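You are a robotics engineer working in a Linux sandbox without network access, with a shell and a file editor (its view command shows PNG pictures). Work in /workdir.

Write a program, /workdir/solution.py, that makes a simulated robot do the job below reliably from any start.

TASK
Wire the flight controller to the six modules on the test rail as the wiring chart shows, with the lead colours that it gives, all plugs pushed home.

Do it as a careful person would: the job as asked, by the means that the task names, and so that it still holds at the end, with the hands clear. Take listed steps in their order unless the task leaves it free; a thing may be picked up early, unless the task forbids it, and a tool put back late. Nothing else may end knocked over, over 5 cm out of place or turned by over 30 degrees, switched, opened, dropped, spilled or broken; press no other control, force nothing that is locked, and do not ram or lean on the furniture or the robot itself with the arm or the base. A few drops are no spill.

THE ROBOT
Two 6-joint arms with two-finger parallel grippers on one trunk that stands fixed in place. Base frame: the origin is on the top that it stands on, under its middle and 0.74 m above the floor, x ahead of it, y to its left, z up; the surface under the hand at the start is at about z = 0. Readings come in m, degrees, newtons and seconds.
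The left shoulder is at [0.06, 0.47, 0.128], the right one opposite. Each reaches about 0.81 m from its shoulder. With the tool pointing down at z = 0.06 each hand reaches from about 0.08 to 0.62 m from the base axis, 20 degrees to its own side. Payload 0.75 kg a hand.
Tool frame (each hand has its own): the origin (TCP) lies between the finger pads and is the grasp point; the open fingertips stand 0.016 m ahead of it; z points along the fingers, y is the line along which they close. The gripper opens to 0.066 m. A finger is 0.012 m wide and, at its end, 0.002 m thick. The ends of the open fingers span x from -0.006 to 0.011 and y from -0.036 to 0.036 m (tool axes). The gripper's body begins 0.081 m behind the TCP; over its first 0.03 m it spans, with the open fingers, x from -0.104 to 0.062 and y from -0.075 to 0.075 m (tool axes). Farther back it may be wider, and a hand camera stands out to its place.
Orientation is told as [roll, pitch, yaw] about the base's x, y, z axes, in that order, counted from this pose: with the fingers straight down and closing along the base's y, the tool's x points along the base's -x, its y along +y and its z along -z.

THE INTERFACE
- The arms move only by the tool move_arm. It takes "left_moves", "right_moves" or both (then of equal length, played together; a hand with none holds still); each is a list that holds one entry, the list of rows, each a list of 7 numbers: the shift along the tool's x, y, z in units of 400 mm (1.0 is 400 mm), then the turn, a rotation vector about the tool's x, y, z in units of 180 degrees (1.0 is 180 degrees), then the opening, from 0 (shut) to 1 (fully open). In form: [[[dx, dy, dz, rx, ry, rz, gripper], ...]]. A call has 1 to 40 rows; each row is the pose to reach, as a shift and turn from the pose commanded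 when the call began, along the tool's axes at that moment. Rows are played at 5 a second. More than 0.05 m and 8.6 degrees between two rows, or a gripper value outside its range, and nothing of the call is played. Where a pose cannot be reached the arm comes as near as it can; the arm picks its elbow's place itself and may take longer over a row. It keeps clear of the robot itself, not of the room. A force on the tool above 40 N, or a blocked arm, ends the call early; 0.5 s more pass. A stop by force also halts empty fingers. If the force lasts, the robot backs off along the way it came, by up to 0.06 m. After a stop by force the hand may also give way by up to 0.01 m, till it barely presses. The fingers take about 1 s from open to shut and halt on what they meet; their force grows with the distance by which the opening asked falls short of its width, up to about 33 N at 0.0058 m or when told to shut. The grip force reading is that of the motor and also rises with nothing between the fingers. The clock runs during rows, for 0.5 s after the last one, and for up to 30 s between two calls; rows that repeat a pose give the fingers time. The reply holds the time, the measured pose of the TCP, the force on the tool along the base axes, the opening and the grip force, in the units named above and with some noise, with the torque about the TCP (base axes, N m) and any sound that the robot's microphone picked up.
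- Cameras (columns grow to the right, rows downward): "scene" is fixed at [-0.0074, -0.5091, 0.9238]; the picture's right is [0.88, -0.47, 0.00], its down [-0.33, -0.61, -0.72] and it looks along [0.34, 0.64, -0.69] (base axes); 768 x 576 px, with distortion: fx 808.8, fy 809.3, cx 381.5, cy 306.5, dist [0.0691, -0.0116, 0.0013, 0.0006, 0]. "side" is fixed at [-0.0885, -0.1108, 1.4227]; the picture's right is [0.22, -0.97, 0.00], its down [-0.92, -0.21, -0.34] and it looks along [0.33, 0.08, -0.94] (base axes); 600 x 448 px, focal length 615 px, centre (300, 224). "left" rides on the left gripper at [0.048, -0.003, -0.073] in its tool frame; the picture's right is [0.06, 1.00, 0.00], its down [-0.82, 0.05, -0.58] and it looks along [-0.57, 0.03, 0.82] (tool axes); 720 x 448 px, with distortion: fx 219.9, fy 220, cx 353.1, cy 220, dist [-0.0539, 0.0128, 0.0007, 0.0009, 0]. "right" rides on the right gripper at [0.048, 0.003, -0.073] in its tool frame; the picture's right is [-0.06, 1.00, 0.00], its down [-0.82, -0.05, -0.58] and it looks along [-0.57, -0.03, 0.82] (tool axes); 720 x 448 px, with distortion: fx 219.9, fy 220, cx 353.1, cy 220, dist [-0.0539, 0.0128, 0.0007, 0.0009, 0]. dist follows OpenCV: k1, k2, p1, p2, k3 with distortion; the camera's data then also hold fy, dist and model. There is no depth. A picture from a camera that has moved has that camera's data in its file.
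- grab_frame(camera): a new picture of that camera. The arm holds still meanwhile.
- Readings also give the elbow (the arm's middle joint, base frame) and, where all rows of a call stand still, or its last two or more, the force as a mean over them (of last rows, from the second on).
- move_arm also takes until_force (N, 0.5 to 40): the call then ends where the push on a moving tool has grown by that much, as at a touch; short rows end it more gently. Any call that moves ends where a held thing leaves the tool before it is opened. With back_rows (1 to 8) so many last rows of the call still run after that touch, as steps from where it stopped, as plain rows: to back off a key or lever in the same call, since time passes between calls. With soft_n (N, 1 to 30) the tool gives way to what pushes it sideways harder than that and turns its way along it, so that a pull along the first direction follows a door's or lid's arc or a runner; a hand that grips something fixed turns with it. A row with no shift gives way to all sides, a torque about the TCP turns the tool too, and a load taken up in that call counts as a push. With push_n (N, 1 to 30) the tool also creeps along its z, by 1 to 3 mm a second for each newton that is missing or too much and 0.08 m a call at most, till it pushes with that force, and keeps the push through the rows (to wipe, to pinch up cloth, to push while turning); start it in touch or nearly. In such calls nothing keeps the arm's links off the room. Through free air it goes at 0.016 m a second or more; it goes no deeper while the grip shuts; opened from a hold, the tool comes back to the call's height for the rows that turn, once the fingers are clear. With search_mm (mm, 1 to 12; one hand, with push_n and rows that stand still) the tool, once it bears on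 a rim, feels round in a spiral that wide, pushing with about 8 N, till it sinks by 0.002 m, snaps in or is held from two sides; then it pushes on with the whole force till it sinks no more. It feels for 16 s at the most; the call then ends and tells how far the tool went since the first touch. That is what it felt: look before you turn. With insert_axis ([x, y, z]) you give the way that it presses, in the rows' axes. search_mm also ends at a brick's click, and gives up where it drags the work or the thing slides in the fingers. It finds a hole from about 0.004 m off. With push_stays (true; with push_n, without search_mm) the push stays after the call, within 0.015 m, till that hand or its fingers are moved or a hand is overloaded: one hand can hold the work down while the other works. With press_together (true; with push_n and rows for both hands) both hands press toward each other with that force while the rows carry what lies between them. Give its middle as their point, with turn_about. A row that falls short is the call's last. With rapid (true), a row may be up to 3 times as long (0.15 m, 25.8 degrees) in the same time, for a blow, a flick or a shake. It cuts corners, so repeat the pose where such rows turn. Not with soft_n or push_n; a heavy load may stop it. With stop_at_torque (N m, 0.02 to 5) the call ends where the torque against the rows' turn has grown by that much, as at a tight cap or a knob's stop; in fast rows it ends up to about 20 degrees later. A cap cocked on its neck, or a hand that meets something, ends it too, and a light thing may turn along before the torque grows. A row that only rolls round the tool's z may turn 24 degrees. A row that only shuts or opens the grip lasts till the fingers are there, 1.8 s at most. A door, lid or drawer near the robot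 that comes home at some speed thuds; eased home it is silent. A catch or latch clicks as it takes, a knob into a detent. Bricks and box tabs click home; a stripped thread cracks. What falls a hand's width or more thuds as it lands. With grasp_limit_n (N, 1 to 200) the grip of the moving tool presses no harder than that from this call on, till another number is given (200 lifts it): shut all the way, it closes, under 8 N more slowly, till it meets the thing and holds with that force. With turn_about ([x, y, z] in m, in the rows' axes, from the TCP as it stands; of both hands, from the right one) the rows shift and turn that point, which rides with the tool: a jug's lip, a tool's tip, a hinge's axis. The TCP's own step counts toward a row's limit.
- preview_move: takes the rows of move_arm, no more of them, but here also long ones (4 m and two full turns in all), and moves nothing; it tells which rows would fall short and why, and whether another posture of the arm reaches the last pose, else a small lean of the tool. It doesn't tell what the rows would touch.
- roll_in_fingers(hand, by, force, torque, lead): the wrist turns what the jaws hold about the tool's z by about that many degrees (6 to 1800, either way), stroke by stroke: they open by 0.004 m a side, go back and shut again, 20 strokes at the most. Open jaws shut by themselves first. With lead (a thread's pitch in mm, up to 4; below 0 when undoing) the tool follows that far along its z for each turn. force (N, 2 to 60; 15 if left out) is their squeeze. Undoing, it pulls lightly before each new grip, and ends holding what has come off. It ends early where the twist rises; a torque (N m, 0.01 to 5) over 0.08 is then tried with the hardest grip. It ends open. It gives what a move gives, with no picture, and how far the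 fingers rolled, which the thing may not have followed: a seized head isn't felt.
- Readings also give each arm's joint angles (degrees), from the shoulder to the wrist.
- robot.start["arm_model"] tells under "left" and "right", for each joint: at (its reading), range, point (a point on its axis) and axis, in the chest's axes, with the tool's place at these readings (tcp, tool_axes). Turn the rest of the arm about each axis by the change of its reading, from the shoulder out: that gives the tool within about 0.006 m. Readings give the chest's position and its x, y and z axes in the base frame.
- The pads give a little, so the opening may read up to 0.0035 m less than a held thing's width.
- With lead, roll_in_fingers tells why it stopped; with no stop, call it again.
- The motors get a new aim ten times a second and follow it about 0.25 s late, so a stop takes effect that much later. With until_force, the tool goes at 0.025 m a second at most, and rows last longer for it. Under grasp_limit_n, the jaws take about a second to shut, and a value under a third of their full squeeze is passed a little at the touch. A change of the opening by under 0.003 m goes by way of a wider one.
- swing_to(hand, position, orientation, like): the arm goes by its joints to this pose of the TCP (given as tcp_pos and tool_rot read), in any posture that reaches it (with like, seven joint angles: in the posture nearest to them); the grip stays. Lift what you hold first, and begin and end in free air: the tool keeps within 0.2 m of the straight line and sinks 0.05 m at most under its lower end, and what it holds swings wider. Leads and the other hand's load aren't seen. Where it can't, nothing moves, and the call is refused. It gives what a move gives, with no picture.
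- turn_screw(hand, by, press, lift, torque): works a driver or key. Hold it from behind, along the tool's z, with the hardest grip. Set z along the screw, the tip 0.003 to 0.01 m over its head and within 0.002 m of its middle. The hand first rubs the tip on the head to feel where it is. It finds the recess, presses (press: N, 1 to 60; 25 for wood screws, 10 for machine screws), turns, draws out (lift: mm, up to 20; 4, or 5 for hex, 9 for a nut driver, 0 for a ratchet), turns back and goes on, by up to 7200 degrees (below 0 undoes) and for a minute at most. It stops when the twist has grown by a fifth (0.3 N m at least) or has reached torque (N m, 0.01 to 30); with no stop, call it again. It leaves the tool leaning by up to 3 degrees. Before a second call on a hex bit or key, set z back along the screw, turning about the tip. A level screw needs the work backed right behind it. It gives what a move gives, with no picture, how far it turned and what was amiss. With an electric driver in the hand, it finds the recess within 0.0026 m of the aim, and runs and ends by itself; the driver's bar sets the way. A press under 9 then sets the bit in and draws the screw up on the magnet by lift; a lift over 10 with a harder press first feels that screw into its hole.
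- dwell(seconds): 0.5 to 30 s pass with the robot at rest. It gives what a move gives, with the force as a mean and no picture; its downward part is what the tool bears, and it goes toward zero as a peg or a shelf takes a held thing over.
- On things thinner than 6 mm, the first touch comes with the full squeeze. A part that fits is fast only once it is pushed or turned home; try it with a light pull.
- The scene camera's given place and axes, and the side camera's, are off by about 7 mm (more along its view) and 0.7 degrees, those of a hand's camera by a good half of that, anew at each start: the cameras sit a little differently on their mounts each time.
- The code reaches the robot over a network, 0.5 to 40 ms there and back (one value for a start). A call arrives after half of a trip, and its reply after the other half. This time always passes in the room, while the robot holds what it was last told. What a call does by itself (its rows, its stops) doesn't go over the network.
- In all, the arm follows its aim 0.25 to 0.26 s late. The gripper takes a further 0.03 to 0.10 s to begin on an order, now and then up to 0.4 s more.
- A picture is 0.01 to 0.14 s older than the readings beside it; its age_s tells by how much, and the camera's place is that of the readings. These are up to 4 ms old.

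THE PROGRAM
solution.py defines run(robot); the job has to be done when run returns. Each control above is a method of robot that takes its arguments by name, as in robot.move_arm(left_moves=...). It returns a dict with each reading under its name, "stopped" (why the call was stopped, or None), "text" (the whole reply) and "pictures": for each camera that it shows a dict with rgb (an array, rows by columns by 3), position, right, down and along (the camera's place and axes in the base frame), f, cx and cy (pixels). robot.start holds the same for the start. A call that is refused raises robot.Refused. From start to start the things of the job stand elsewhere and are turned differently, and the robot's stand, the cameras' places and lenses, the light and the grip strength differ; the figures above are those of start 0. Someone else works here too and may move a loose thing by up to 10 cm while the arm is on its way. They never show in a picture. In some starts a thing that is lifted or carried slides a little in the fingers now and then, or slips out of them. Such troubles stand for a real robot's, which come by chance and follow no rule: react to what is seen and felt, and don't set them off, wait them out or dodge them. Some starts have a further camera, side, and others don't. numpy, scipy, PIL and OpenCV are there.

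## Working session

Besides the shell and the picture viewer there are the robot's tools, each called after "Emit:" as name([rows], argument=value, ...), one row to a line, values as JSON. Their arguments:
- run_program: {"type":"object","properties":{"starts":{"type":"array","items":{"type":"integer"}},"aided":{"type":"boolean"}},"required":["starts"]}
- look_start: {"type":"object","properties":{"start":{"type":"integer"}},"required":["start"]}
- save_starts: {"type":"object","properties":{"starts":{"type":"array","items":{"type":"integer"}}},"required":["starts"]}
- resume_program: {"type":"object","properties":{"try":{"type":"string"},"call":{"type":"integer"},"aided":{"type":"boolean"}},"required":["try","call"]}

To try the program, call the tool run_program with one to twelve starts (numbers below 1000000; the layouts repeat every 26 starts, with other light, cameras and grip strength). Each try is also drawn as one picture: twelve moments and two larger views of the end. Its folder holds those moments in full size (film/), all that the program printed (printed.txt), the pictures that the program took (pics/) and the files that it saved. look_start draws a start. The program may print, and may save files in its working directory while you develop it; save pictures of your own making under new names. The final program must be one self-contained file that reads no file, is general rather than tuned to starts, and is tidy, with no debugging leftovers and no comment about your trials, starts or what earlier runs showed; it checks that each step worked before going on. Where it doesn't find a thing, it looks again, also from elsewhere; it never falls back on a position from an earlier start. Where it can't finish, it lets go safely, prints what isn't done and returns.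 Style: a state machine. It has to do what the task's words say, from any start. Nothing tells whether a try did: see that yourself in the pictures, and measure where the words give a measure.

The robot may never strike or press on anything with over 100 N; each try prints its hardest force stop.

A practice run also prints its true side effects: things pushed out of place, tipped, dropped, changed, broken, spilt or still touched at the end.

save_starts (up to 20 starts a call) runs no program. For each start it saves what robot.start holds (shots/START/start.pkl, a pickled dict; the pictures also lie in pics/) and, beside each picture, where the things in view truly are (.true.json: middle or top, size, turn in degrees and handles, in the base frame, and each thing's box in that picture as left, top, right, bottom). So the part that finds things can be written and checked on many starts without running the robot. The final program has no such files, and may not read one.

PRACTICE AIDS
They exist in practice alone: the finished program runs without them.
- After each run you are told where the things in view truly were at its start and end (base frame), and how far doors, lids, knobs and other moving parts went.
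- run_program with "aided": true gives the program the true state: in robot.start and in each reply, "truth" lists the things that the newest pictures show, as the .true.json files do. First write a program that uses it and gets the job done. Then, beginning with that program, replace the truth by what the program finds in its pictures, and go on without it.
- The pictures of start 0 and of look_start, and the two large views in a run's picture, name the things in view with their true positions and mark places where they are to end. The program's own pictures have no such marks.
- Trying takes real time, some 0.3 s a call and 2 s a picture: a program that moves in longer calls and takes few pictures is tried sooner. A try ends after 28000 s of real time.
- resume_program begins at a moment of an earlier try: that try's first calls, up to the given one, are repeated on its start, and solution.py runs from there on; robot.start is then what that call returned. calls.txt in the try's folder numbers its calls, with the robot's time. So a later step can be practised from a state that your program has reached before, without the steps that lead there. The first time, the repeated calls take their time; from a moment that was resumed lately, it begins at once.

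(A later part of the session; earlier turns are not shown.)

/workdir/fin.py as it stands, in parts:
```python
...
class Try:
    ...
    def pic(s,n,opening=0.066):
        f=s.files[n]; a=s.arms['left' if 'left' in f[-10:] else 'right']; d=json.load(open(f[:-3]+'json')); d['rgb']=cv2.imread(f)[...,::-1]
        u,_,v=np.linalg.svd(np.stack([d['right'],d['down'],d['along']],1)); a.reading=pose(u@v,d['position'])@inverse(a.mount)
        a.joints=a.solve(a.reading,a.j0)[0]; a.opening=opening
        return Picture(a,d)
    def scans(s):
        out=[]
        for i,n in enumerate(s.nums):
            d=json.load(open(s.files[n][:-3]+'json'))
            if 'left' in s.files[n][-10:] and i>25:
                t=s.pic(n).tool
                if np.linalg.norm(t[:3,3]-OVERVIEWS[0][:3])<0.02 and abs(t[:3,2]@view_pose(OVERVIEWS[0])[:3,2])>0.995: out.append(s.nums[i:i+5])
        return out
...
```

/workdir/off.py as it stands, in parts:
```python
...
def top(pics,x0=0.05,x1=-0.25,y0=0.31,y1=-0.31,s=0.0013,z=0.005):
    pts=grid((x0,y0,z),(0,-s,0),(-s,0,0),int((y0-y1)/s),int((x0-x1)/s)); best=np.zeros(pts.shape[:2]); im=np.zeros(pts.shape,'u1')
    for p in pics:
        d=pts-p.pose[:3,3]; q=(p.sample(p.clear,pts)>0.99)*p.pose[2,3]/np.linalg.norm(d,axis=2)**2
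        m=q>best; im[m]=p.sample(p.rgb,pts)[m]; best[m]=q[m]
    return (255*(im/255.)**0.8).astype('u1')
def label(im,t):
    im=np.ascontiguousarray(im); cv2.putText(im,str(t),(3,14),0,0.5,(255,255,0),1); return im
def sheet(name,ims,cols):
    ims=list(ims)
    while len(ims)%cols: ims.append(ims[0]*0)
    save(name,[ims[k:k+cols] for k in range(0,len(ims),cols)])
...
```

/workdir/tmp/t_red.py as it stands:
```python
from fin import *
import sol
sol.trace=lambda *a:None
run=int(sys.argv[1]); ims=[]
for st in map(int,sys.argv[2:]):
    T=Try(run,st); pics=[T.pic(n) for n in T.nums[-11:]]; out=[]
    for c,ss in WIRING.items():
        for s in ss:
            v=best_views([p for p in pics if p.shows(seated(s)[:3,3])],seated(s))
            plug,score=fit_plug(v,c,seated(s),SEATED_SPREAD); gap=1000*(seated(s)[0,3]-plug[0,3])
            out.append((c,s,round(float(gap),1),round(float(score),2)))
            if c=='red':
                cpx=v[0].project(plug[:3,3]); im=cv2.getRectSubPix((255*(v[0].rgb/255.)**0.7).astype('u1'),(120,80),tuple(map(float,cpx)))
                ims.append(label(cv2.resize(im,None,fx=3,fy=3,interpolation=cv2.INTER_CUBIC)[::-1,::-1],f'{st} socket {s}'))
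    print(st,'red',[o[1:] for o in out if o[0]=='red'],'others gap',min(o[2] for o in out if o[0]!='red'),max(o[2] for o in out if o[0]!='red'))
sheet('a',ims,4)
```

Emit:
run_program(starts=[260,286,239,240,242,243,244,245], aided=false)

```text
start 260: the program ran to its end; ended at 1533 s after 1277 calls; force stops 0; side effects: none; picture: runs/038_start260/film.png
truly, at the start (base frame, m): blue signal lead middle [0.308, 0.17, 0.005]; blue signal plug middle [0.389, 0.229, 0.005], turned -71.0 degrees; blue signal plug middle [0.399, 0.214, 0.005], turned -52.0 degrees; yellow signal lead middle [0.479, -0.048, 0.023]; yellow signal plug middle [0.564, -0.054, 0.005], turned -130.0 degrees; yellow signal plug middle [0.562, -0.094, 0.006], turned -132.0 degrees; green signal lead middle [0.342, 0.481, 0.002]; green signal plug middle [0.439, 0.444, 0.005], turned -123.0 degrees; green signal plug middle [0.415, 0.407, 0.005], turned -123.0 degrees; white signal lead middle [0.222, 0.163, 0.003]; white signal plug middle [0.31, 0.024, 0.005], turned -155.0 degrees; white signal plug middle [0.07, 0.225, 0.005], turned 67.0 degrees; orange signal lead middle [0.337, 0.281, 0.002]; orange signal plug middle [0.431, 0.303, 0.005], turned -76.0 degrees; orange signal plug middle [0.442, 0.26, 0.005], turned -76.0 degrees; red signal lead middle [0.337, 0.14, 0.003]
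truly, at the end (base frame, m): blue signal lead middle [0.4, 0.293, 0.011]; blue signal plug middle [0.462, 0.437, 0.022], turned -90.0 degrees; blue signal plug middle [0.462, 0.148, 0.022], turned -91.0 degrees; yellow signal lead middle [0.386, 0.294, 0.029]; yellow signal plug middle [0.462, 0.382, 0.022], turned -90.0 degrees; yellow signal plug middle [0.462, 0.236, 0.022], turned -93.0 degrees; green signal lead middle [0.367, 0.251, 0.009]; green signal plug middle [0.462, 0.327, 0.022], turned -90.0 degrees; green signal plug middle [0.462, 0.177, 0.022], turned -90.0 degrees; white signal lead middle [0.375, 0.161, 0.009]; white signal plug middle [0.462, 0.057, 0.022], turned 90.0 degrees; white signal plug middle [0.462, 0.264, 0.022], turned 90.0 degrees; orange signal lead middle [0.369, 0.081, 0.009]; orange signal plug middle [0.462, 0.119, 0.022], turned -90.0 degrees; orange signal plug middle [0.462, 0.003, 0.023], turned -91.0 degrees; red signal lead middle [0.389, 0.082, 0.014]
orange lead: its plug didn't go in
red lead: the fingers didn't get its plug squarely
red lead: the fingers didn't get its plug squarely
red lead: the fingers didn't get its plug squarely
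red lead: the fingers didn't get its plug squarely
red lead: the fingers didn't get its plug squarely
red lead: the fingers didn't get its plug squarely
red lead: the fingers didn't get its plug squarely
red lead: the fingers didn't get its plug squarely
red lead: the fingers didn't get its plug squarely
red lead: the fingers didn't get its plug squarely
yellow lead: its plug didn't go in
red lead: the fingers didn't get its plug squarely
red lead: the fingers didn't get its plug squarely
red lead: the fingers didn't get its plug squarely
All six leads are wired.

start 286: the program ran to its end; ended at 1040 s after 822 calls; force stops 0; side effects: none; picture: runs/038_start286/film.png
truly, at the start (base frame, m): blue signal lead middle [0.308, 0.17, 0.005]; blue signal plug middle [0.389, 0.229, 0.005], turned -71.0 degrees; blue signal plug middle [0.399, 0.214, 0.005], turned -52.0 degrees; yellow signal lead middle [0.479, -0.048, 0.023]; yellow signal plug middle [0.564, -0.054, 0.005], turned -130.0 degrees; yellow signal plug middle [0.562, -0.094, 0.006], turned -132.0 degrees; green signal lead middle [0.342, 0.481, 0.002]; green signal plug middle [0.439, 0.444, 0.005], turned -123.0 degrees; green signal plug middle [0.415, 0.407, 0.005], turned -123.0 degrees; white signal lead middle [0.222, 0.163, 0.003]; white signal plug middle [0.31, 0.024, 0.005], turned -155.0 degrees; white signal plug middle [0.07, 0.225, 0.005], turned 67.0 degrees; orange signal lead middle [0.337, 0.281, 0.002]; orange signal plug middle [0.431, 0.303, 0.005], turned -76.0 degrees; orange signal plug middle [0.442, 0.26, 0.005], turned -76.0 degrees; red signal lead middle [0.337, 0.14, 0.003]
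truly, at the end (base frame, m): blue signal lead middle [0.4, 0.293, 0.015]; blue signal plug middle [0.462, 0.437, 0.022], turned -90.0 degrees; blue signal plug middle [0.462, 0.148, 0.023], turned -91.0 degrees; yellow signal lead middle [0.378, 0.289, 0.027]; yellow signal plug middle [0.462, 0.382, 0.022], turned -90.0 degrees; yellow signal plug middle [0.462, 0.235, 0.021], turned -90.0 degrees; green signal lead middle [0.367, 0.254, 0.009]; green signal plug middle [0.462, 0.327, 0.022], turned -90.0 degrees; green signal plug middle [0.462, 0.178, 0.023], turned -91.0 degrees; white signal lead middle [0.375, 0.161, 0.013]; white signal plug middle [0.462, 0.057, 0.022], turned 90.0 degrees; white signal plug middle [0.462, 0.264, 0.022], turned 90.0 degrees; orange signal lead middle [0.367, 0.076, 0.009]; orange signal plug middle [0.462, 0.119, 0.022], turned -90.0 degrees; orange signal plug middle [0.462, 0.002, 0.022], turned -90.0 degrees; red signal lead middle [0.387, 0.075, 0.016]
orange lead: its plug didn't go in
All six leads are wired.

start 239: the program ran to its end; ended at 948 s after 788 calls; force stops 0; side effects: none; picture: runs/038_start239/film.png
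truly, at the start (base frame, m): blue signal lead middle [0.29, 0.254, 0.002]; blue signal plug middle [0.394, 0.254, 0.005], turned -102.0 degrees; blue signal plug middle [0.385, 0.211, 0.005], turned -102.0 degrees; yellow signal lead middle [0.271, -0.023, 0.002]; yellow signal plug middle [0.374, -0.04, 0.005], turned -112.0 degrees; yellow signal plug middle [0.357, -0.081, 0.005], turned -112.0 degrees; green signal lead middle [0.285, 0.442, 0.003]; green signal plug middle [0.384, 0.468, 0.005], turned -82.0 degrees; green signal plug middle [0.387, 0.428, 0.005], turned -86.0 degrees; white signal lead middle [0.29, 0.062, 0.002]; white signal plug middle [0.393, 0.067, 0.005], turned -99.0 degrees; white signal plug middle [0.386, 0.024, 0.005], turned -99.0 degrees; orange signal lead middle [0.342, 0.384, 0.002]; orange signal plug middle [0.445, 0.377, 0.005], turned -106.0 degrees; orange signal plug middle [0.434, 0.334, 0.005], turned -106.0 degrees; red signal lead middle [0.346, 0.17, 0.002]
truly, at the end (base frame, m): blue signal lead middle [0.401, 0.292, 0.012]; blue signal plug middle [0.462, 0.437, 0.022], turned -90.0 degrees; blue signal plug middle [0.462, 0.148, 0.022], turned -90.0 degrees; yellow signal lead middle [0.367, 0.31, 0.01]; yellow signal plug middle [0.462, 0.382, 0.022], turned -90.0 degrees; yellow signal plug middle [0.462, 0.235, 0.022], turned -90.0 degrees; green signal lead middle [0.367, 0.245, 0.013]; green signal plug middle [0.462, 0.327, 0.022], turned -90.0 degrees; green signal plug middle [0.462, 0.177, 0.023], turned -90.0 degrees; white signal lead middle [0.376, 0.16, 0.013]; white signal plug middle [0.462, 0.264, 0.022], turned -90.0 degrees; white signal plug middle [0.462, 0.057, 0.022], turned -90.0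 degrees; orange signal lead middle [0.365, 0.059, 0.008]; orange signal plug middle [0.462, 0.119, 0.022], turned -90.0 degrees; orange signal plug middle [0.462, 0.002, 0.022], turned -90.0 degrees; red signal lead middle [0.389, 0.073, 0.012]
red lead: the fingers didn't get down beside its plug
All six leads are wired.

start 240: the program ran to its end; ended at 1207 s after 982 calls; force stops 0; side effects: none; picture: runs/038_start240/film.png
truly, at the start (base frame, m): blue signal lead middle [0.322, 0.267, 0.002]; blue signal plug middle [0.426, 0.264, 0.005], turned -104.0 degrees; blue signal plug middle [0.415, 0.221, 0.005], turned -104.0 degrees; yellow signal lead middle [0.34, -0.063, 0.002]; yellow signal plug middle [0.438, -0.031, 0.005], turned -84.0 degrees; yellow signal plug middle [0.443, -0.075, 0.005], turned -84.0 degrees; green signal lead middle [0.258, 0.356, 0.003]; green signal plug middle [0.333, 0.427, 0.005], turned -59.0 degrees; green signal plug middle [0.356, 0.389, 0.005], turned -59.0 degrees; white signal lead middle [0.285, 0.099, 0.004]; white signal plug middle [0.386, 0.069, 0.005], turned -120.0 degrees; white signal plug middle [0.361, 0.029, 0.005], turned -117.0 degrees; orange signal lead middle [0.329, 0.335, 0.002]; orange signal plug middle [0.433, 0.345, 0.005], turned -97.0 degrees; orange signal plug middle [0.427, 0.301, 0.005], turned -97.0 degrees; red signal lead middle [0.3, 0.105, 0.003]
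truly, at the end (base frame, m): blue signal lead middle [0.402, 0.292, 0.025]; blue signal plug middle [0.462, 0.437, 0.022], turned -90.0 degrees; blue signal plug middle [0.462, 0.148, 0.022], turned -90.0 degrees; yellow signal lead middle [0.367, 0.3, 0.02]; yellow signal plug middle [0.462, 0.382, 0.022], turned -90.0 degrees; yellow signal plug middle [0.462, 0.235, 0.022], turned -90.0 degrees; green signal lead middle [0.392, 0.274, 0.021]; green signal plug middle [0.462, 0.327, 0.022], turned -90.0 degrees; green signal plug middle [0.462, 0.177, 0.022], turned -90.0 degrees; white signal lead middle [0.378, 0.162, 0.009]; white signal plug middle [0.462, 0.264, 0.022], turned -90.0 degrees; white signal plug middle [0.462, 0.057, 0.022], turned -91.0 degrees; orange signal lead middle [0.364, 0.057, 0.013]; orange signal plug middle [0.462, 0.002, 0.022], turned 90.0 degrees; orange signal plug middle [0.462, 0.119, 0.022], turned 90.0 degrees; red signal lead middle [0.388, 0.077, 0.011]
orange lead: the fingers didn't get its cable alone
yellow lead: the fingers didn't get its cable alone
yellow lead: the fingers didn't get its cable alone
yellow lead: its cable slipped or caught while it was lifted
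All six leads are wired.

start 242: the program ran to its end; ended at 1091 s after 914 calls; force stops 0; side effects: none; picture: runs/038_start242/film.png
truly, at the start (base frame, m): blue signal lead middle [0.331, 0.249, 0.002]; blue signal plug middle [0.434, 0.263, 0.005], turned -95.0 degrees; blue signal plug middle [0.43, 0.219, 0.005], turned -95.0 degrees; yellow signal lead middle [0.26, 0.008, 0.002]; yellow signal plug middle [0.363, 0.013, 0.005], turned -100.0 degrees; yellow signal plug middle [0.356, -0.03, 0.005], turned -100.0 degrees; green signal lead middle [0.322, 0.46, 0.002]; green signal plug middle [0.425, 0.45, 0.005], turned -108.0 degrees; green signal plug middle [0.411, 0.409, 0.005], turned -108.0 degrees; white signal lead middle [0.338, 0.038, 0.002]; white signal plug middle [0.424, 0.052, 0.005], turned -66.0 degrees; white signal plug middle [0.442, 0.012, 0.005], turned -66.0 degrees; orange signal lead middle [0.217, 0.267, 0.003]; orange signal plug middle [0.319, 0.285, 0.005], turned -92.0 degrees; orange signal plug middle [0.317, 0.241, 0.005], turned -92.0 degrees; red signal lead middle [0.262, 0.135, 0.002]
truly, at the end (base frame, m): blue signal lead middle [0.399, 0.294, 0.016]; blue signal plug middle [0.462, 0.437, 0.022], turned -90.0 degrees; blue signal plug middle [0.462, 0.148, 0.023], turned -91.0 degrees; yellow signal lead middle [0.367, 0.309, 0.009]; yellow signal plug middle [0.462, 0.382, 0.022], turned -90.0 degrees; yellow signal plug middle [0.462, 0.235, 0.022], turned -90.0 degrees; green signal lead middle [0.367, 0.25, 0.014]; green signal plug middle [0.462, 0.327, 0.023], turned -90.0 degrees; green signal plug middle [0.462, 0.177, 0.022], turned -90.0 degrees; white signal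 lead middle [0.38, 0.171, 0.008]; white signal plug middle [0.462, 0.264, 0.021], turned -90.0 degrees; white signal plug middle [0.462, 0.057, 0.021], turned -90.0 degrees; orange signal lead middle [0.365, 0.059, 0.009]; orange signal plug middle [0.462, 0.119, 0.023], turned -90.0 degrees; orange signal plug middle [0.462, 0.002, 0.023], turned -90.0 degrees; red signal lead middle [0.388, 0.076, 0.012]
orange lead: its plug didn't go in
yellow lead: the fingers didn't get down beside its plug
All six leads are wired.

start 243: the program ran to its end; ended at 994 s after 791 calls; force stops 0; side effects: none; picture: runs/038_start243/film.png
truly, at the start (base frame, m): blue signal lead middle [0.333, 0.233, 0.002]; blue signal plug middle [0.432, 0.266, 0.005], turned -84.0 degrees; blue signal plug middle [0.436, 0.222, 0.005], turned -84.0 degrees; yellow signal lead middle [0.355, -0.085, 0.002]; yellow signal plug middle [0.431, -0.014, 0.005], turned -59.0 degrees; yellow signal plug middle [0.454, -0.052, 0.005], turned -59.0 degrees; green signal lead middle [0.263, 0.368, 0.002]; green signal plug middle [0.343, 0.434, 0.005], turned -63.0 degrees; green signal plug middle [0.363, 0.395, 0.005], turned -63.0 degrees; white signal lead middle [0.343, 0.082, 0.002]; white signal plug middle [0.446, 0.081, 0.005], turned -103.0 degrees; white signal plug middle [0.436, 0.039, 0.005], turned -103.0 degrees; orange signal lead middle [0.334, 0.416, 0.006]; orange signal plug middle [0.433, 0.399, 0.005], turned -109.0 degrees; orange signal plug middle [0.419, 0.357, 0.005], turned -109.0 degrees; red signal lead middle [0.297, 0.144, 0.002]
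truly, at the end (base frame, m): blue signal lead middle [0.402, 0.292, 0.024]; blue signal plug middle [0.462, 0.437, 0.022], turned -90.0 degrees; blue signal plug middle [0.462, 0.148, 0.022], turned -90.0 degrees; yellow signal lead middle [0.367, 0.303, 0.015]; yellow signal plug middle [0.462, 0.382, 0.022], turned -90.0 degrees; yellow signal plug middle [0.462, 0.235, 0.022], turned -90.0 degrees; green signal lead middle [0.394, 0.276, 0.021]; green signal plug middle [0.462, 0.327, 0.022], turned -90.0 degrees; green signal plug middle [0.462, 0.177, 0.023], turned -91.0 degrees; white signal lead middle [0.377, 0.161, 0.009]; white signal plug middle [0.462, 0.264, 0.022], turned -90.0 degrees; white signal plug middle [0.462, 0.057, 0.022], turned -90.0 degrees; orange signal lead middle [0.364, 0.065, 0.013]; orange signal plug middle [0.462, 0.119, 0.022], turned -90.0 degrees; orange signal plug middle [0.461, 0.003, 0.023], turned -92.0 degrees; red signal lead middle [0.387, 0.077, 0.021]
yellow lead: the fingers didn't get its cable alone
All six leads are wired.

start 244: the program ran to its end; ended at 1003 s after 813 calls; force stops 0; side effects: none; picture: runs/038_start244/film.png
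truly, at the start (base frame, m): blue signal lead middle [0.344, 0.248, 0.002]; blue signal plug middle [0.448, 0.247, 0.005], turned -103.0 degrees; blue signal plug middle [0.438, 0.204, 0.005], turned -103.0 degrees; yellow signal lead middle [0.284, 0.0, 0.002]; yellow signal plug middle [0.382, -0.033, 0.005], turned -121.0 degrees; yellow signal plug middle [0.36, -0.07, 0.005], turned -121.0 degrees; green signal lead middle [0.336, 0.455, 0.002]; green signal plug middle [0.438, 0.474, 0.005], turned -92.0 degrees; green signal plug middle [0.436, 0.43, 0.005], turned -92.0 degrees; white signal lead middle [0.222, 0.151, 0.002]; white signal plug middle [0.325, 0.146, 0.005], turned -105.0 degrees; white signal plug middle [0.314, 0.104, 0.005], turned -105.0 degrees; orange signal lead middle [0.301, 0.328, 0.002]; orange signal plug middle [0.405, 0.328, 0.005], turned -102.0 degrees; orange signal plug middle [0.396, 0.285, 0.005], turned -102.0 degrees; red signal lead middle [0.345, 0.094, 0.004]
truly, at the end (base frame, m): blue signal lead middle [0.401, 0.292, 0.01]; blue signal plug middle [0.462, 0.437, 0.022], turned -90.0 degrees; blue signal plug middle [0.462, 0.148, 0.022], turned -90.0 degrees; yellow signal lead middle [0.366, 0.307, 0.01]; yellow signal plug middle [0.462, 0.382, 0.021], turned -90.0 degrees; yellow signal plug middle [0.462, 0.235, 0.022], turned -90.0 degrees; green signal lead middle [0.367, 0.251, 0.009]; green signal plug middle [0.462, 0.327, 0.022], turned -90.0 degrees; green signal plug middle [0.462, 0.177, 0.022], turned -90.0 degrees; white signal lead middle [0.375, 0.159, 0.01]; white signal plug middle [0.462, 0.264, 0.021], turned -90.0 degrees; white signal plug middle [0.462, 0.057, 0.021], turned -91.0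 degrees; orange signal lead middle [0.364, 0.061, 0.012]; orange signal plug middle [0.462, 0.119, 0.023], turned -90.0 degrees; orange signal plug middle [0.462, 0.002, 0.021], turned -90.0 degrees; red signal lead middle [0.388, 0.077, 0.01]
All six leads are wired.

start 245: the program ran to its end; ended at 1064 s after 844 calls; force stops 0; side effects: none; picture: runs/038_start245/film.png
truly, at the start (base frame, m): blue signal lead middle [0.335, 0.292, 0.002]; blue signal plug middle [0.435, 0.264, 0.005], turned -118.0 degrees; blue signal plug middle [0.414, 0.226, 0.005], turned -118.0 degrees; yellow signal lead middle [0.206, 0.011, 0.003]; yellow signal plug middle [0.309, 0.006, 0.005], turned -105.0 degrees; yellow signal plug middle [0.298, -0.037, 0.005], turned -105.0 degrees; green signal lead middle [0.254, 0.447, 0.002]; green signal plug middle [0.357, 0.436, 0.005], turned -108.0 degrees; green signal plug middle [0.343, 0.395, 0.005], turned -108.0 degrees; white signal lead middle [0.248, 0.046, 0.003]; white signal plug middle [0.342, 0.09, 0.005], turned -77.0 degrees; white signal plug middle [0.352, 0.047, 0.005], turned -78.0 degrees; orange signal lead middle [0.336, 0.359, 0.003]; orange signal plug middle [0.439, 0.383, 0.005], turned -94.0 degrees; orange signal plug middle [0.436, 0.339, 0.005], turned -94.0 degrees; red signal lead middle [0.255, 0.221, 0.002]
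truly, at the end (base frame, m): blue signal lead middle [0.4, 0.293, 0.016]; blue signal plug middle [0.462, 0.437, 0.022], turned -90.0 degrees; blue signal plug middle [0.462, 0.148, 0.022], turned -90.0 degrees; yellow signal lead middle [0.367, 0.307, 0.011]; yellow signal plug middle [0.462, 0.382, 0.022], turned -90.0 degrees; yellow signal plug middle [0.462, 0.235, 0.022], turned -90.0 degrees; green signal lead middle [0.367, 0.252, 0.01]; green signal plug middle [0.462, 0.327, 0.023], turned -90.0 degrees; green signal plug middle [0.462, 0.177, 0.022], turned -90.0 degrees; white signal lead middle [0.375, 0.162, 0.009]; white signal plug middle [0.462, 0.264, 0.022], turned -90.0 degrees; white signal plug middle [0.462, 0.058, 0.022], turned -92.0 degrees; orange signal lead middle [0.365, 0.056, 0.009]; orange signal plug middle [0.462, 0.119, 0.022], turned -90.0 degrees; orange signal plug middle [0.462, 0.002, 0.022], turned -90.0 degrees; red signal lead middle [0.387, 0.076, 0.016]
All six leads are wired.
```

```bash
cd /workdir && ./py tmp/t_red.py 38 260 286 239 240 242 243 244 245 | grep " red "; cat > tmp/t_260.py <<'EOF'
from fin import *
T=Try(38,260); sc=T.scans(); print(len(sc))
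for k,x in enumerate(sc):
    i=T.nums.index(x[-1]); nxt=[n for n in T.nums[i+1:] if k==len(sc)-1 or n<sc[k+1][0]]
    print(x[0],[f"{n}{T.files[n].split('_')[-1][0]}" for n in nxt[:6]],end='; ')
pick=sc[::2][:20]
sheet('a',[label(top([T.pic(n) for n in x],x0=0.08,x1=-0.43,y0=0.35,y1=-0.35,s=0.0021),f'{x[0]}') for x in pick],4)
EOF
./py tmp/t_260.py | tr -d "'"
```

```text
260 red [(2, -0.2, 0.88), (11, -0.2, 0.88)] others gap -0.7 0.6
286 red [(2, -0.3, 0.9), (11, -0.6, 0.91)] others gap -0.8 0.2
239 red [(2, -0.0, 0.88), (11, -0.3, 0.89)] others gap -0.6 0.6
240 red [(2, -0.5, 0.91), (11, -0.8, 0.9)] others gap -0.5 0.0
242 red [(2, 0.0, 0.9), (11, 0.3, 0.9)] others gap -0.3 0.8
243 red [(2, -0.4, 0.92), (11, -0.6, 0.91)] others gap -0.3 0.2
244 red [(2, 0.0, 0.9), (11, -0.2, 0.85)] others gap -0.6 1.3
245 red [(2, -0.1, 0.92), (11, -0.1, 0.91)] others gap -0.4 0.5
40
77 [89l]; 106 [117l]; 133 [145l]; 160 [171l, 173l, 184l, 188l]; 209 [219l, 222l, 232l, 236l, 247l, 258l]; 265 [277r, 279r, 290r, 293r]; 314 [325l]; 342 [352l]; 366 [377l]; 391 [401l, 403l, 412l, 415l]; 428 [439l, 441l, 449l, 452l]; 466 [476l]; 490 [500l, 502l, 512l, 515l]; 528 [538l, 540l, 550l, 553l]; 566 [577l, 579l, 588l, 591l]; 611 [621l, 623l, 632l, 635l]; 655 [665l]; 679 [690r, 692r, 702r, 705r]; 726 [736l, 738l]; 750 [761l, 763l]; 775 [785l, 787l]; 797 [808l]; 821 [831l, 833l]; 846 [856l, 858l]; 870 [880l, 882l]; 894 [905l]; 921 [931l, 933l]; 946 [956l, 958l]; 969 [979l, 981l]; 991 [1002l]; 1021 [1031l, 1033l]; 1045 [1056l, 1058l, 1067l, 1070l]; 1083 [1093l, 1095l, 1103l, 1106l]; 1114 [1124l, 1126l, 1135l, 1138l]; 1157 [1167l, 1169l, 1171l, 1173l, 1176l]; 1178 [1188l, 1190l]; 1202 [1212l, 1214l]; 1225 [1235l, 1237l]; 1250 [1260l]; 1273 [1283l, 1285l, 1295l, 1298l, 1318l, 1320l]; 
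```

View /workdir/tmp/a.png

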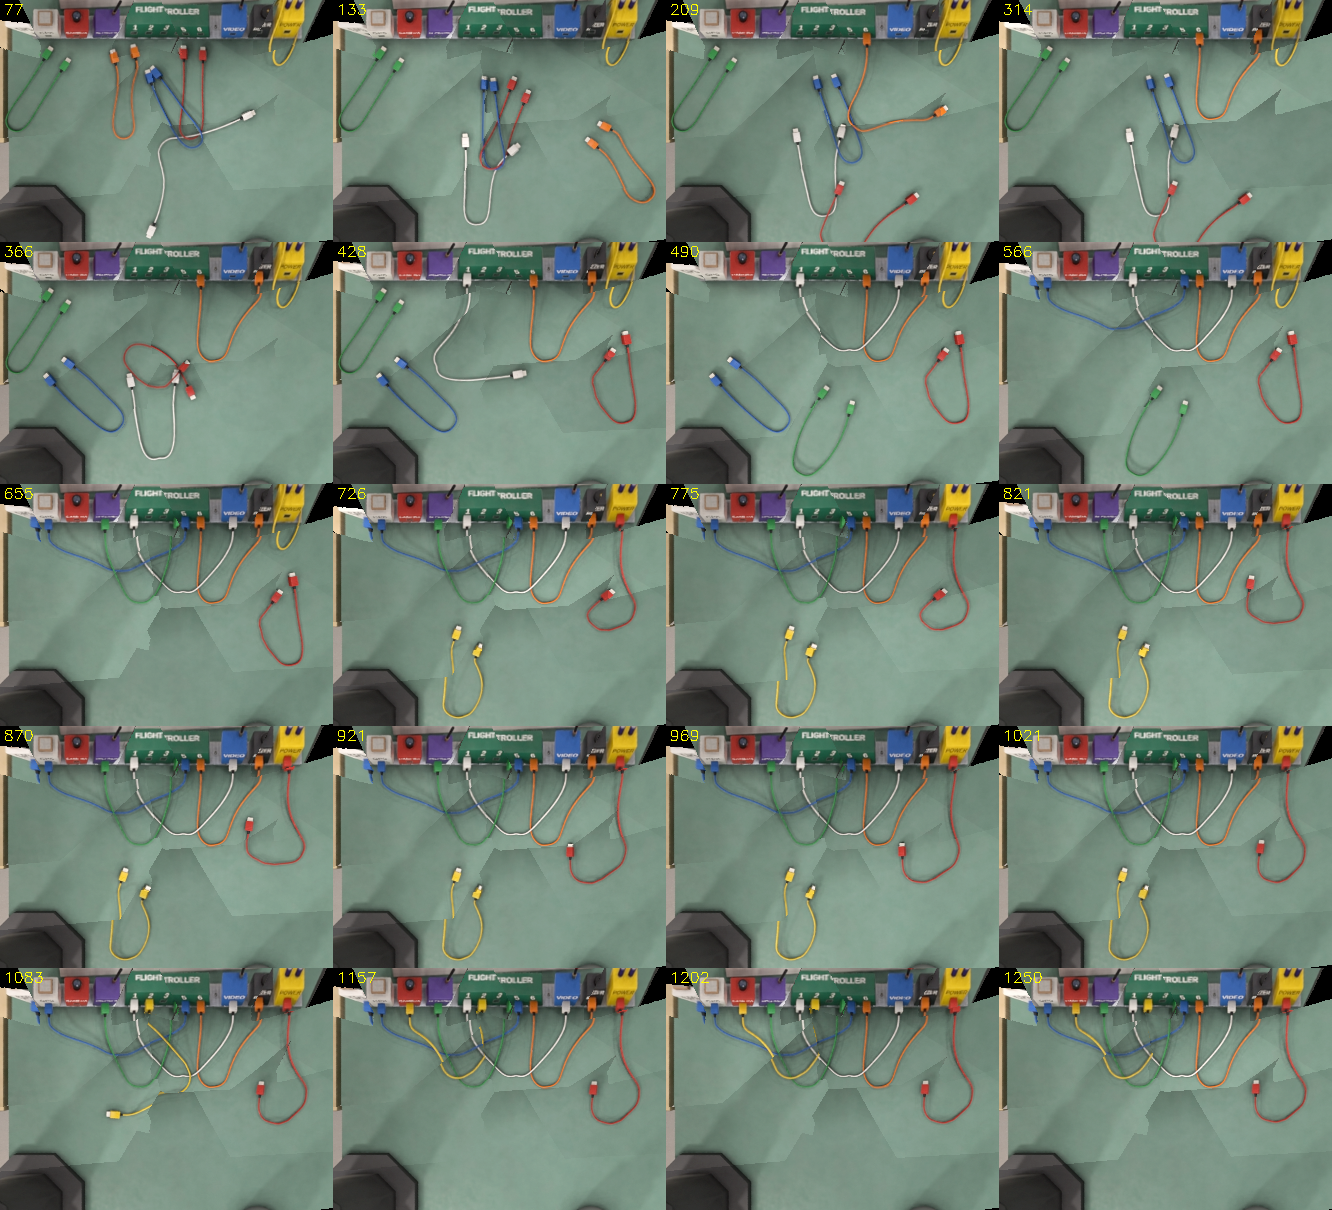

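```bash
cd /workdir && md5sum solution.py tmp/final_038.py && wc -l src/*.py solution.py && cat runs/038_start260/printed.txt | head -80
```

```text
2942223c91bd5b5a6314da8c84fd0c74  solution.py
2942223c91bd5b5a6314da8c84fd0c74  tmp/final_038.py
    61 src/00_head.py
    65 src/10_geometry.py
    83 src/20_picture.py
   217 src/30_arm.py
    94 src/40_calibrate.py
   119 src/50_rail.py
    49 src/55_colour.py
   179 src/60_plugs.py
   171 src/62_cables.py
    89 src/65_chart.py
    54 src/70_survey.py
    85 src/75_grasps.py
   304 src/77_planner.py
   356 src/80_job.py
  1889 solution.py
  3815 total
orange lead: its plug didn't go in
red lead: the fingers didn't get its plug squarely
red lead: the fingers didn't get its plug squarely
red lead: the fingers didn't get its plug squarely
red lead: the fingers didn't get its plug squarely
red lead: the fingers didn't get its plug squarely
red lead: the fingers didn't get its plug squarely
red lead: the fingers didn't get its plug squarely
red lead: the fingers didn't get its plug squarely
red lead: the fingers didn't get its plug squarely
red lead: the fingers didn't get its plug squarely
yellow lead: its plug didn't go in
red lead: the fingers didn't get its plug squarely
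red lead: the fingers didn't get its plug squarely
red lead: the fingers didn't get its plug squarely
All six leads are wired.
```

```bash
cd /workdir && cat src/80_job.py
```

```text
# --------------------------------------------------------------------------- the job

OVERVIEWS = [(-0.05, 0.19, 0.16, -15, 0), (-0.07, -0.10, 0.15, -3, 0), (-0.17, -0.15, 0.16, -15, 0),
             (-0.25, -0.04, 0.17, -25, 0), (-0.15, 0.11, 0.17, -20, 0)]
WIDE_VIEWS = [(-0.14, 0.33, 0.17, -15, 0), (0.0, 0.30, 0.17, 0, 0), (-0.03, -0.15, 0.17, 20, -45),
              (-0.33, 0.02, 0.17, -25, 0), (-0.20, -0.24, 0.17, 10, -90)]
CHECK_VIEWS = [(-0.03, y, 0.075, 25, 0) if y > -0.15 else (-0.04, -0.185, 0.075, 30, -15) for y in SOCKET_Y]


class Job:
    """The state machine: each state is a method that returns the next one."""

    def __init__(self, robot):
        self.arms = self.left, self.right = Arm(robot, "left"), Arm(robot, "right")
        self.arm, self.wiring, self.home, self.record = self.right, {}, set(), Record()
        self.planner = self.current = self.step = self.plug = self.held = None
        self.steps, self.tries, self.crowded = 0, 0, False

    def run(self, state):
        faults = 0
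        while state:
            trace("state", self, state.__name__)  #dev
            try:
                state = state()
            except Exception as fault:
                print(f"The step '{state.__name__}' broke off: {fault!r}")
                trace("note", "FAULT", __import__("traceback").format_exc())  #dev
                faults += 1
                self.steps += MOST_STEPS * (faults > 3)
                state = self.recover if faults < 6 else self.report

    # -- helpers

    def rise(self, height=0.11):
        if self.arm.tool[2, 3] < height - 0.02:
            self.arm.move(shifted(self.arm.tool, (0, 0, height - self.arm.tool[2, 3])))

    def park(self):
        self.rise()
        self.arm.move(self.arm.frame @ view_pose(REST[self.arm.name]), grip=1.0, speed=0.24)

    def use(self, arm):
        if arm is not self.arm:
            self.park()
        self.arm = arm
        self.rise()

    def look_from(self, views):
        self.use(self.left)
        pictures = []
        for view in views:
            self.arm.move(view_pose(view), grip=1.0, speed=0.24, rest=1)
            pictures.append(self.arm.look())
        return pictures

    def plugged(self):
        return [(colour, socket) for colour, sockets in self.wiring.items() for socket in sockets if socket in self.home]

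    def verify(self, plugs):
        """Look closely at these plugs, which count as home, and strike off those that aren't."""
        plugs = sorted(plugs, key=lambda plug: -SOCKET_Y[plug[1]])
        pictures = self.look_from(dict.fromkeys(CHECK_VIEWS[socket] for _, socket in plugs))
        for colour, socket in plugs:
            views = [picture for picture in pictures if picture.shows(seated(socket)[:3, 3]) and agreement(picture, colour, seated(socket)) is not None]
            plug, score = fit_plug(best_views(views, seated(socket)), colour, seated(socket), SEATED_SPREAD)
            gap = seated(socket)[0, 3] - plug[0, 3]
            trace("note", "verify", colour, socket, len(views), round(gap * 1000, 1), round(score, 2))  #dev
            if views and (score < 0.3 or (score > 0.55 and gap > 0.0018)):
                print(f"{colour} lead: a plug is no longer home")
                self.home.remove(socket)

    def plan_with(self, pictures, margin=0.0):
        """Find the leads in these pictures and pick the next step."""
        plan = Plan(pictures, margin)
        leads = [Lead(plan, colour, sockets, self.home) for colour, sockets in self.wiring.items()]
        self.planner = Planner(self.arms, leads, self.record)
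        colours = [colour for colour in self.wiring if self.record.setbacks[colour] < MOST_SETBACKS]
        self.current, self.step = self.planner.next_step(colours, self.current) or (None, None)
        trace("step", self)  #dev

    def let_go(self):
        self.arm.fingers(0.022, rest=3)
        self.arm.move(self.arm.tool @ pose(place=(0, 0, -0.025)), speed=0.05)

    def setback(self, why):
        """Note that a step failed; a lead whose plugs keep failing is to be laid down anew."""
        colour = self.step.lead.colour
        print(f"{colour} lead: {why}")
        trace("note", "SETBACK", colour, why)  #dev
        self.record.setbacks[colour] += 1
        if self.record.setbacks[colour] % 3 == 0:
            self.record.awkward.add(colour)
        return self.scan

    def see_held(self):
        """Measure how the plug lies in the fingers. False if it doesn't show there as it should."""
        picture = self.arm.look()
        picture.shadow = 0.35
        pitch = np.degrees(np.arctan2(self.held[2, 0], -self.held[0, 0]))
        starts = [picture.tool @ pose(euler(180, more - pitch, 180), self.held[:3, 3] * [1, 0, 1]) for more in (0, -7, 7, -14, 14)]
        plug, score = max((fit_plug([picture], self.step.lead.colour, start, HELD_SPREAD) for start in starts), key=lambda fit: fit[1])
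        trace("note", "held", show(inverse(picture.tool) @ plug), round(score, 2))  #dev
        if score > 0.5:
            self.held = inverse(picture.tool) @ plug
        return score > 0.55

    def allowance(self):
        """Where to aim from a socket's middle: the tip tends to sink, and to stray away from the shoulder."""
        away = seated(self.step.socket)[:3, 3] - self.arm.shoulder
        return np.array([0, -0.0008 * away[1] / np.linalg.norm(away), 0.0003])

    def hand_at(self, gap, up=0.0):
        """The hand's pose with the plug's tip so far before its socket."""
        return shifted(seated(self.step.socket, TIP - BODY_HALF[0] + gap), self.allowance() + (0, 0, up)) @ inverse(self.held)

    def can_insert(self):
        """Whether the plug, as it now lies in the fingers, can be pushed home."""
        if not self.see_held():
            return False
        hand = self.hand_at(BODY_HALF[0] - TIP + 0.001)
        return (self.arm.stretch(hand) < MOST_STRETCH + 0.01 and lean_of(hand) > LEAST_LEAN and abs(self.held[0, 3] - FINGER_END[0]) < 0.009
                and has_room(self.arms, hand, 0.02, [seated(socket) for socket in self.home]))

    def tip_miss(self):
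        return apply(self.arm.tool @ self.held, (TIP, 0, 0)) - (0, SOCKET_Y[self.step.socket], SOCKET_Z)

    # -- states: getting to know the bench

    def survey(self):
        for arm, guide in ((self.left, None), (self.right, self.left)):
            self.use(arm)
            if not any(find_rail(arm, shift, guide) for shift in VIEW_SHIFTS):
                print(f"The {arm.name} hand's camera doesn't find the rail.")
                return self.finish
        return self.study_chart

    def study_chart(self):
        self.use(self.left)
        wiring = read_chart(self.left)
        for shift in VIEW_SHIFTS[1:]:
            wiring = wiring or (find_rail(self.left, shift, self.right) and read_chart(self.left))
        if not wiring:
            print("The wiring chart can't be read.")
            return self.finish
        self.wiring, self.left.survey, self.right.survey = wiring, [], []
        return self.scan

    def scan(self):
        self.steps += 1
        if len(self.home) == len(SOCKET_Y) or self.steps > MOST_STEPS:
            return self.check
        pictures = self.look_from(OVERVIEWS)
        popped = [arm.has_heard("pop") for arm in self.arms]
        scores = [max([agreement(picture, colour, seated(socket)) or 0 for picture in best_views(pictures, seated(socket))], default=0)
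                  for colour, socket in self.plugged()]
        trace("note", "seated", np.round(scores, 2), popped)  #dev
        self.verify([plug for plug, score in zip(self.plugged(), scores) if score < 0.3 or any(popped)])
        self.plan_with(pictures)
        if self.step is None or any(lead.open and not len(lead.points) for lead in self.planner.all_leads):
            self.plan_with(pictures + self.look_from(WIDE_VIEWS), 0.1)
        if self.step is None:
            self.steps, self.record = self.steps + 10, Record(deadlock=True)
            return self.scan
        self.record.deadlock = False
        self.use(self.step.arm)
        return self.pinch if isinstance(self.step, Hoist) else self.inspect

    # -- states: laying a lead down anew

    def pinch(self):
        arm, pinch = self.arm, self.step.pinch
        place = pinch.place

        def hand(height):
            return fingers_at((*place, PINCH_Z + height), pinch.tilt, pinch.yaw)

        arm.move(hand(0.10), hand(0.03), grip=CABLE_OPENING / FULL_OPENING, rest=1)
        for height in (0.02, 0.015):
            aside = cable_aside(arm.look(), self.step.lead.colour, place, pinch.yaw)
            place = place + (aside or 0) * towards(pinch.yaw + 90)
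            arm.creep(hand(height))
            if abs(aside or 0) < 0.003:
                break
        if aside is not None:
            arm.creep(hand(0.008)) and arm.creep(hand(0), free=False) and arm.ease()
            arm.fingers(0, rest=5, squeeze=CABLE_SQUEEZE)
            for height in np.arange(0.004, 0.021, 0.004):       # a cable may arch, and the fingers meet at their ends alone
                if arm.opening <= 0.001:
                    arm.fingers(0.009)
                    arm.creep(hand(height))
                    arm.fingers(0, rest=5, squeeze=CABLE_SQUEEZE)
                    trace("note", "felt", round(height * 1000), round(arm.opening * 1000, 1))  #dev
            arm.look()  #dev
            if 0.001 < arm.opening < 0.004:
                return self.hoist
            self.let_go()
        self.record.missed = np.r_[self.record.missed, [pinch.place]]
        return self.setback("its cable isn't where it was" if aside is None else "the fingers didn't get its cable alone")

    def hoist(self):
        arm, colour = self.arm, self.step.lead.colour
        peel, carry, lay = hoist_path(self.step)
        done = arm.move(*peel, speed=0.08) and arm.move(*carry, speed=0.1, rest=4) and arm.move(*lay, speed=0.06)
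        if not done and arm.opening > 0.001:
            arm.move(shifted(arm.tool, (min(-0.08 - arm.tool[0, 3], 0), 0, 0.04 - arm.tool[2, 3])), speed=0.06)
        self.let_go()
        self.record.hoists[colour] += 1
        self.record.awkward.discard(colour)
        self.record.laid.setdefault(colour, []).append(self.step.place)
        return self.scan if done else self.setback("its cable slipped or caught while it was lifted")

    # -- states: plugging in

    def inspect(self):
        arm, take, colour = self.arm, self.step, self.step.lead.colour
        hand, back = grasp_on(take.plug, take.tilt), -0.015 * take.plug[:3, 0] * [1, 1, 0]
        arm.move(shifted(hand, (0, 0, 0.10)), shifted(hand, back + (0, 0, 0.06)), grip=PLUG_OPENING / FULL_OPENING, rest=1)
        pictures = [arm.look()]
        fits = [fit_plug(pictures, colour, take.plug @ pose(euler(roll, 0, 0)), LOOSE_SPREAD, (0.006, 0.004, 0.002, 0.001, 0.001))
                for roll in (0, 90)]
        trace("note", "near", *[f"{show(plug)} {score:.2f};" for plug, score in fits])  #dev
        plug, score = fits[int(fits[1][1] > fits[0][1] + 0.03)]
        if score < 0.5:
            return self.setback("its plug isn't where it was")
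        arm.move(shifted(grasp_on(plug, take.tilt), (0, 0, 0.024)), speed=0.08, rest=1)
        pictures.append(arm.look())
        plug, score = fit_plug(pictures, colour, plug, LOOSE_SPREAD)
        self.plug = upright(plug)
        trace("note", "close", show(self.plug), round(score, 2))  #dev
        if abs(roll_of(plug)) > 35 or cable_over(pictures[0], colour, self.plug):
            self.record.awkward.add(colour)
            return self.setback("its plug lies on its side or under a cable")
        self.crowded = self.plug[2, 3] < 0.009 and cable_beside(pictures[0], self.plug)
        return self.grasp

    def grasp(self):
        arm, take = self.arm, self.step
        hand = grasp_on(self.plug, take.tilt, 0.004 if self.crowded else 0.0013)
        for height in (0.017, 0.011, 0.005, 0.001):
            arm.creep(shifted(hand, (0, 0, height)))
        if not arm.settle(hand, 0.001, 2, slack=0.002) and np.linalg.norm(arm.miss(hand)[:3]) > 0.0045:
            arm.look()  #dev
            return self.setback("the fingers didn't get down beside its plug")
        arm.fingers(0, rest=4)
        self.held = inverse(arm.tool) @ self.plug
        if not 0.0118 < arm.opening < 0.0148:
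            arm.look()  #dev
            self.let_go()
            return self.setback("the fingers didn't get its plug squarely")
        return self.lift

    def lift(self):
        """The plug goes back before it goes far up: that draws its tip out of a socket, or from under a cable."""
        arm, take, stuck = self.arm, self.step, in_socket(self.plug)
        free, height = shifted(arm.tool, (0, 0, 0 if stuck else 0.013)), arm.tool[2, 3] + 0.045
        back = shifted(free, (*(-0.02 * towards(heading_of(self.plug))), 0))
        if stuck or (arm.reaches(back) and has_room(self.arms, back, arm.opening, self.planner.other_plugs(take.plug))):
            arm.move(free, back, speed=0.04)
        if not arm.move(shifted(arm.tool, (0, 0, height - arm.tool[2, 3])), speed=0.06):
            return self.drop_off
        self.tries = 0
        return self.carry if take.direct and not self.crowded and self.can_insert() else self.change_grip

    def change_grip(self):
        """The plug is laid down to be taken anew. If once wasn't enough, another way to take it is to be tried."""
        take = self.step
        if take.lead.colour in self.record.put_down:
            self.record.misfits[take.socket, take.arm.name, take.tilt] += 0.3
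            self.setback("its plug needs yet another grip")
        self.record.put_down.add(take.lead.colour)
        return self.lay_down

    def carry(self):
        arm = self.arm
        if not (arm.move(self.hand_at(0.04, 0.035), self.hand_at(0.034), speed=0.12) and arm.creep(self.hand_at(0.026))):
            return self.drop_off
        return self.align if self.can_insert() else self.drop_off

    def align(self):
        arm = self.arm
        for leeway in (0.0009, 0.001, 0.0011, 0.0013):
            if not all(arm.creep(self.hand_at(gap), slack=0.0012) for gap in (0.019, 0.014, 0.010, 0.0065, 0.003)):
                break
            trace("note", "tip", (self.tip_miss() * 1000).round(1))  #dev
            if np.abs(self.tip_miss() - self.allowance())[1:].max() < leeway:
                return self.insert
            arm.move(self.hand_at(0.028), speed=0.05)
        return self.withdraw

    def insert(self):
        arm = self.arm
        arm.has_heard("snap")
        arm.creep(self.hand_at(-0.001), slack=0.0012, free=False)
        trace("note", "touch", (self.tip_miss() * 1000).round(1))  #dev
        if np.abs(self.tip_miss()[1:]).max() < 0.0019:
            arm.play([arm.aim], rest=1, push_n=15, search_mm=3, insert_axis=arm.tool[0, :3].tolist())
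        trace("note", "in", self.step.socket, arm.name, self.step.tilt, (self.tip_miss() * 1000).round(1), "snap" in arm.heard)  #dev
        if not arm.has_heard("snap"):
            arm.look()  #dev
            self.record.misfits[self.step.socket, arm.name, self.step.tilt] += 0.2
            return self.withdraw
        self.home.add(self.step.socket)
        self.record.laid, self.record.put_down = {}, set()
        self.let_go()
        return self.scan

    def withdraw(self):
        self.tries += 1
        self.arm.move(shifted(self.arm.tool, (-0.026 - self.tip_miss()[0], 0, 0)), speed=0.04)
        return self.align if self.tries < 5 and self.can_insert() else self.drop_off

    def drop_off(self):
        """The plug can't go in as it is held, or has left the fingers."""
        self.setback("its plug didn't go in" if self.arm.opening > 0.004 else "its plug slipped from the fingers")
        return self.lay_down

    def lay_down(self):
        arm, take = self.arm, self.step
        hands = (grasp_on(place, take.tilt) for place in self.planner.plug_places(take))
        hand = next((hand for hand in hands if has_room(self.arms, hand, PLUG_OPENING, self.planner.other_plugs(take.plug)) and arm.reaches(hand)),
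                    shifted(grasp_on(self.plug, take.tilt), (-0.04 * in_socket(self.plug), 0, 0)))
        lowest = apply(hand @ self.held, np.r_[PARTS["shell"], PARTS["body"]])[:, 2].min()
        hand = shifted(hand, (0, 0, max(0.001, 0.001 - lowest)))
        if arm.opening > 0.004:
            lifted = shifted(arm.tool, (0, 0, max(0.06 - arm.tool[2, 3], 0)))
            arm.move(lifted, shifted(hand, (0, 0, 0.04)), shifted(hand, (0, 0, 0.008)), speed=0.1) and arm.creep(hand, free=False)
        self.let_go()
        return self.scan

    # -- states: the end

    def recover(self):
        """After a refused move or another fault."""
        self.arm.renew_aim()
        self.let_go()
        return self.scan if self.wiring else self.finish

    def check(self):
        self.verify(self.plugged())
        return self.finish if len(self.home) == len(SOCKET_Y) or self.steps > MOST_STEPS else self.scan

    def finish(self):
        self.park()
        return self.report

    def report(self):
        missing = [colour for colour in LEADS if not self.home.issuperset(self.wiring.get(colour, [None]))]
        print(f"Not wired: the {', '.join(missing)} lead(s)." if missing else "All six leads are wired.")
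        trace("note", "END", self.steps, dict(self.record.hoists), dict(self.record.setbacks))  #dev


def run(robot):
    job = Job(robot)
    job.run(job.survey)
```

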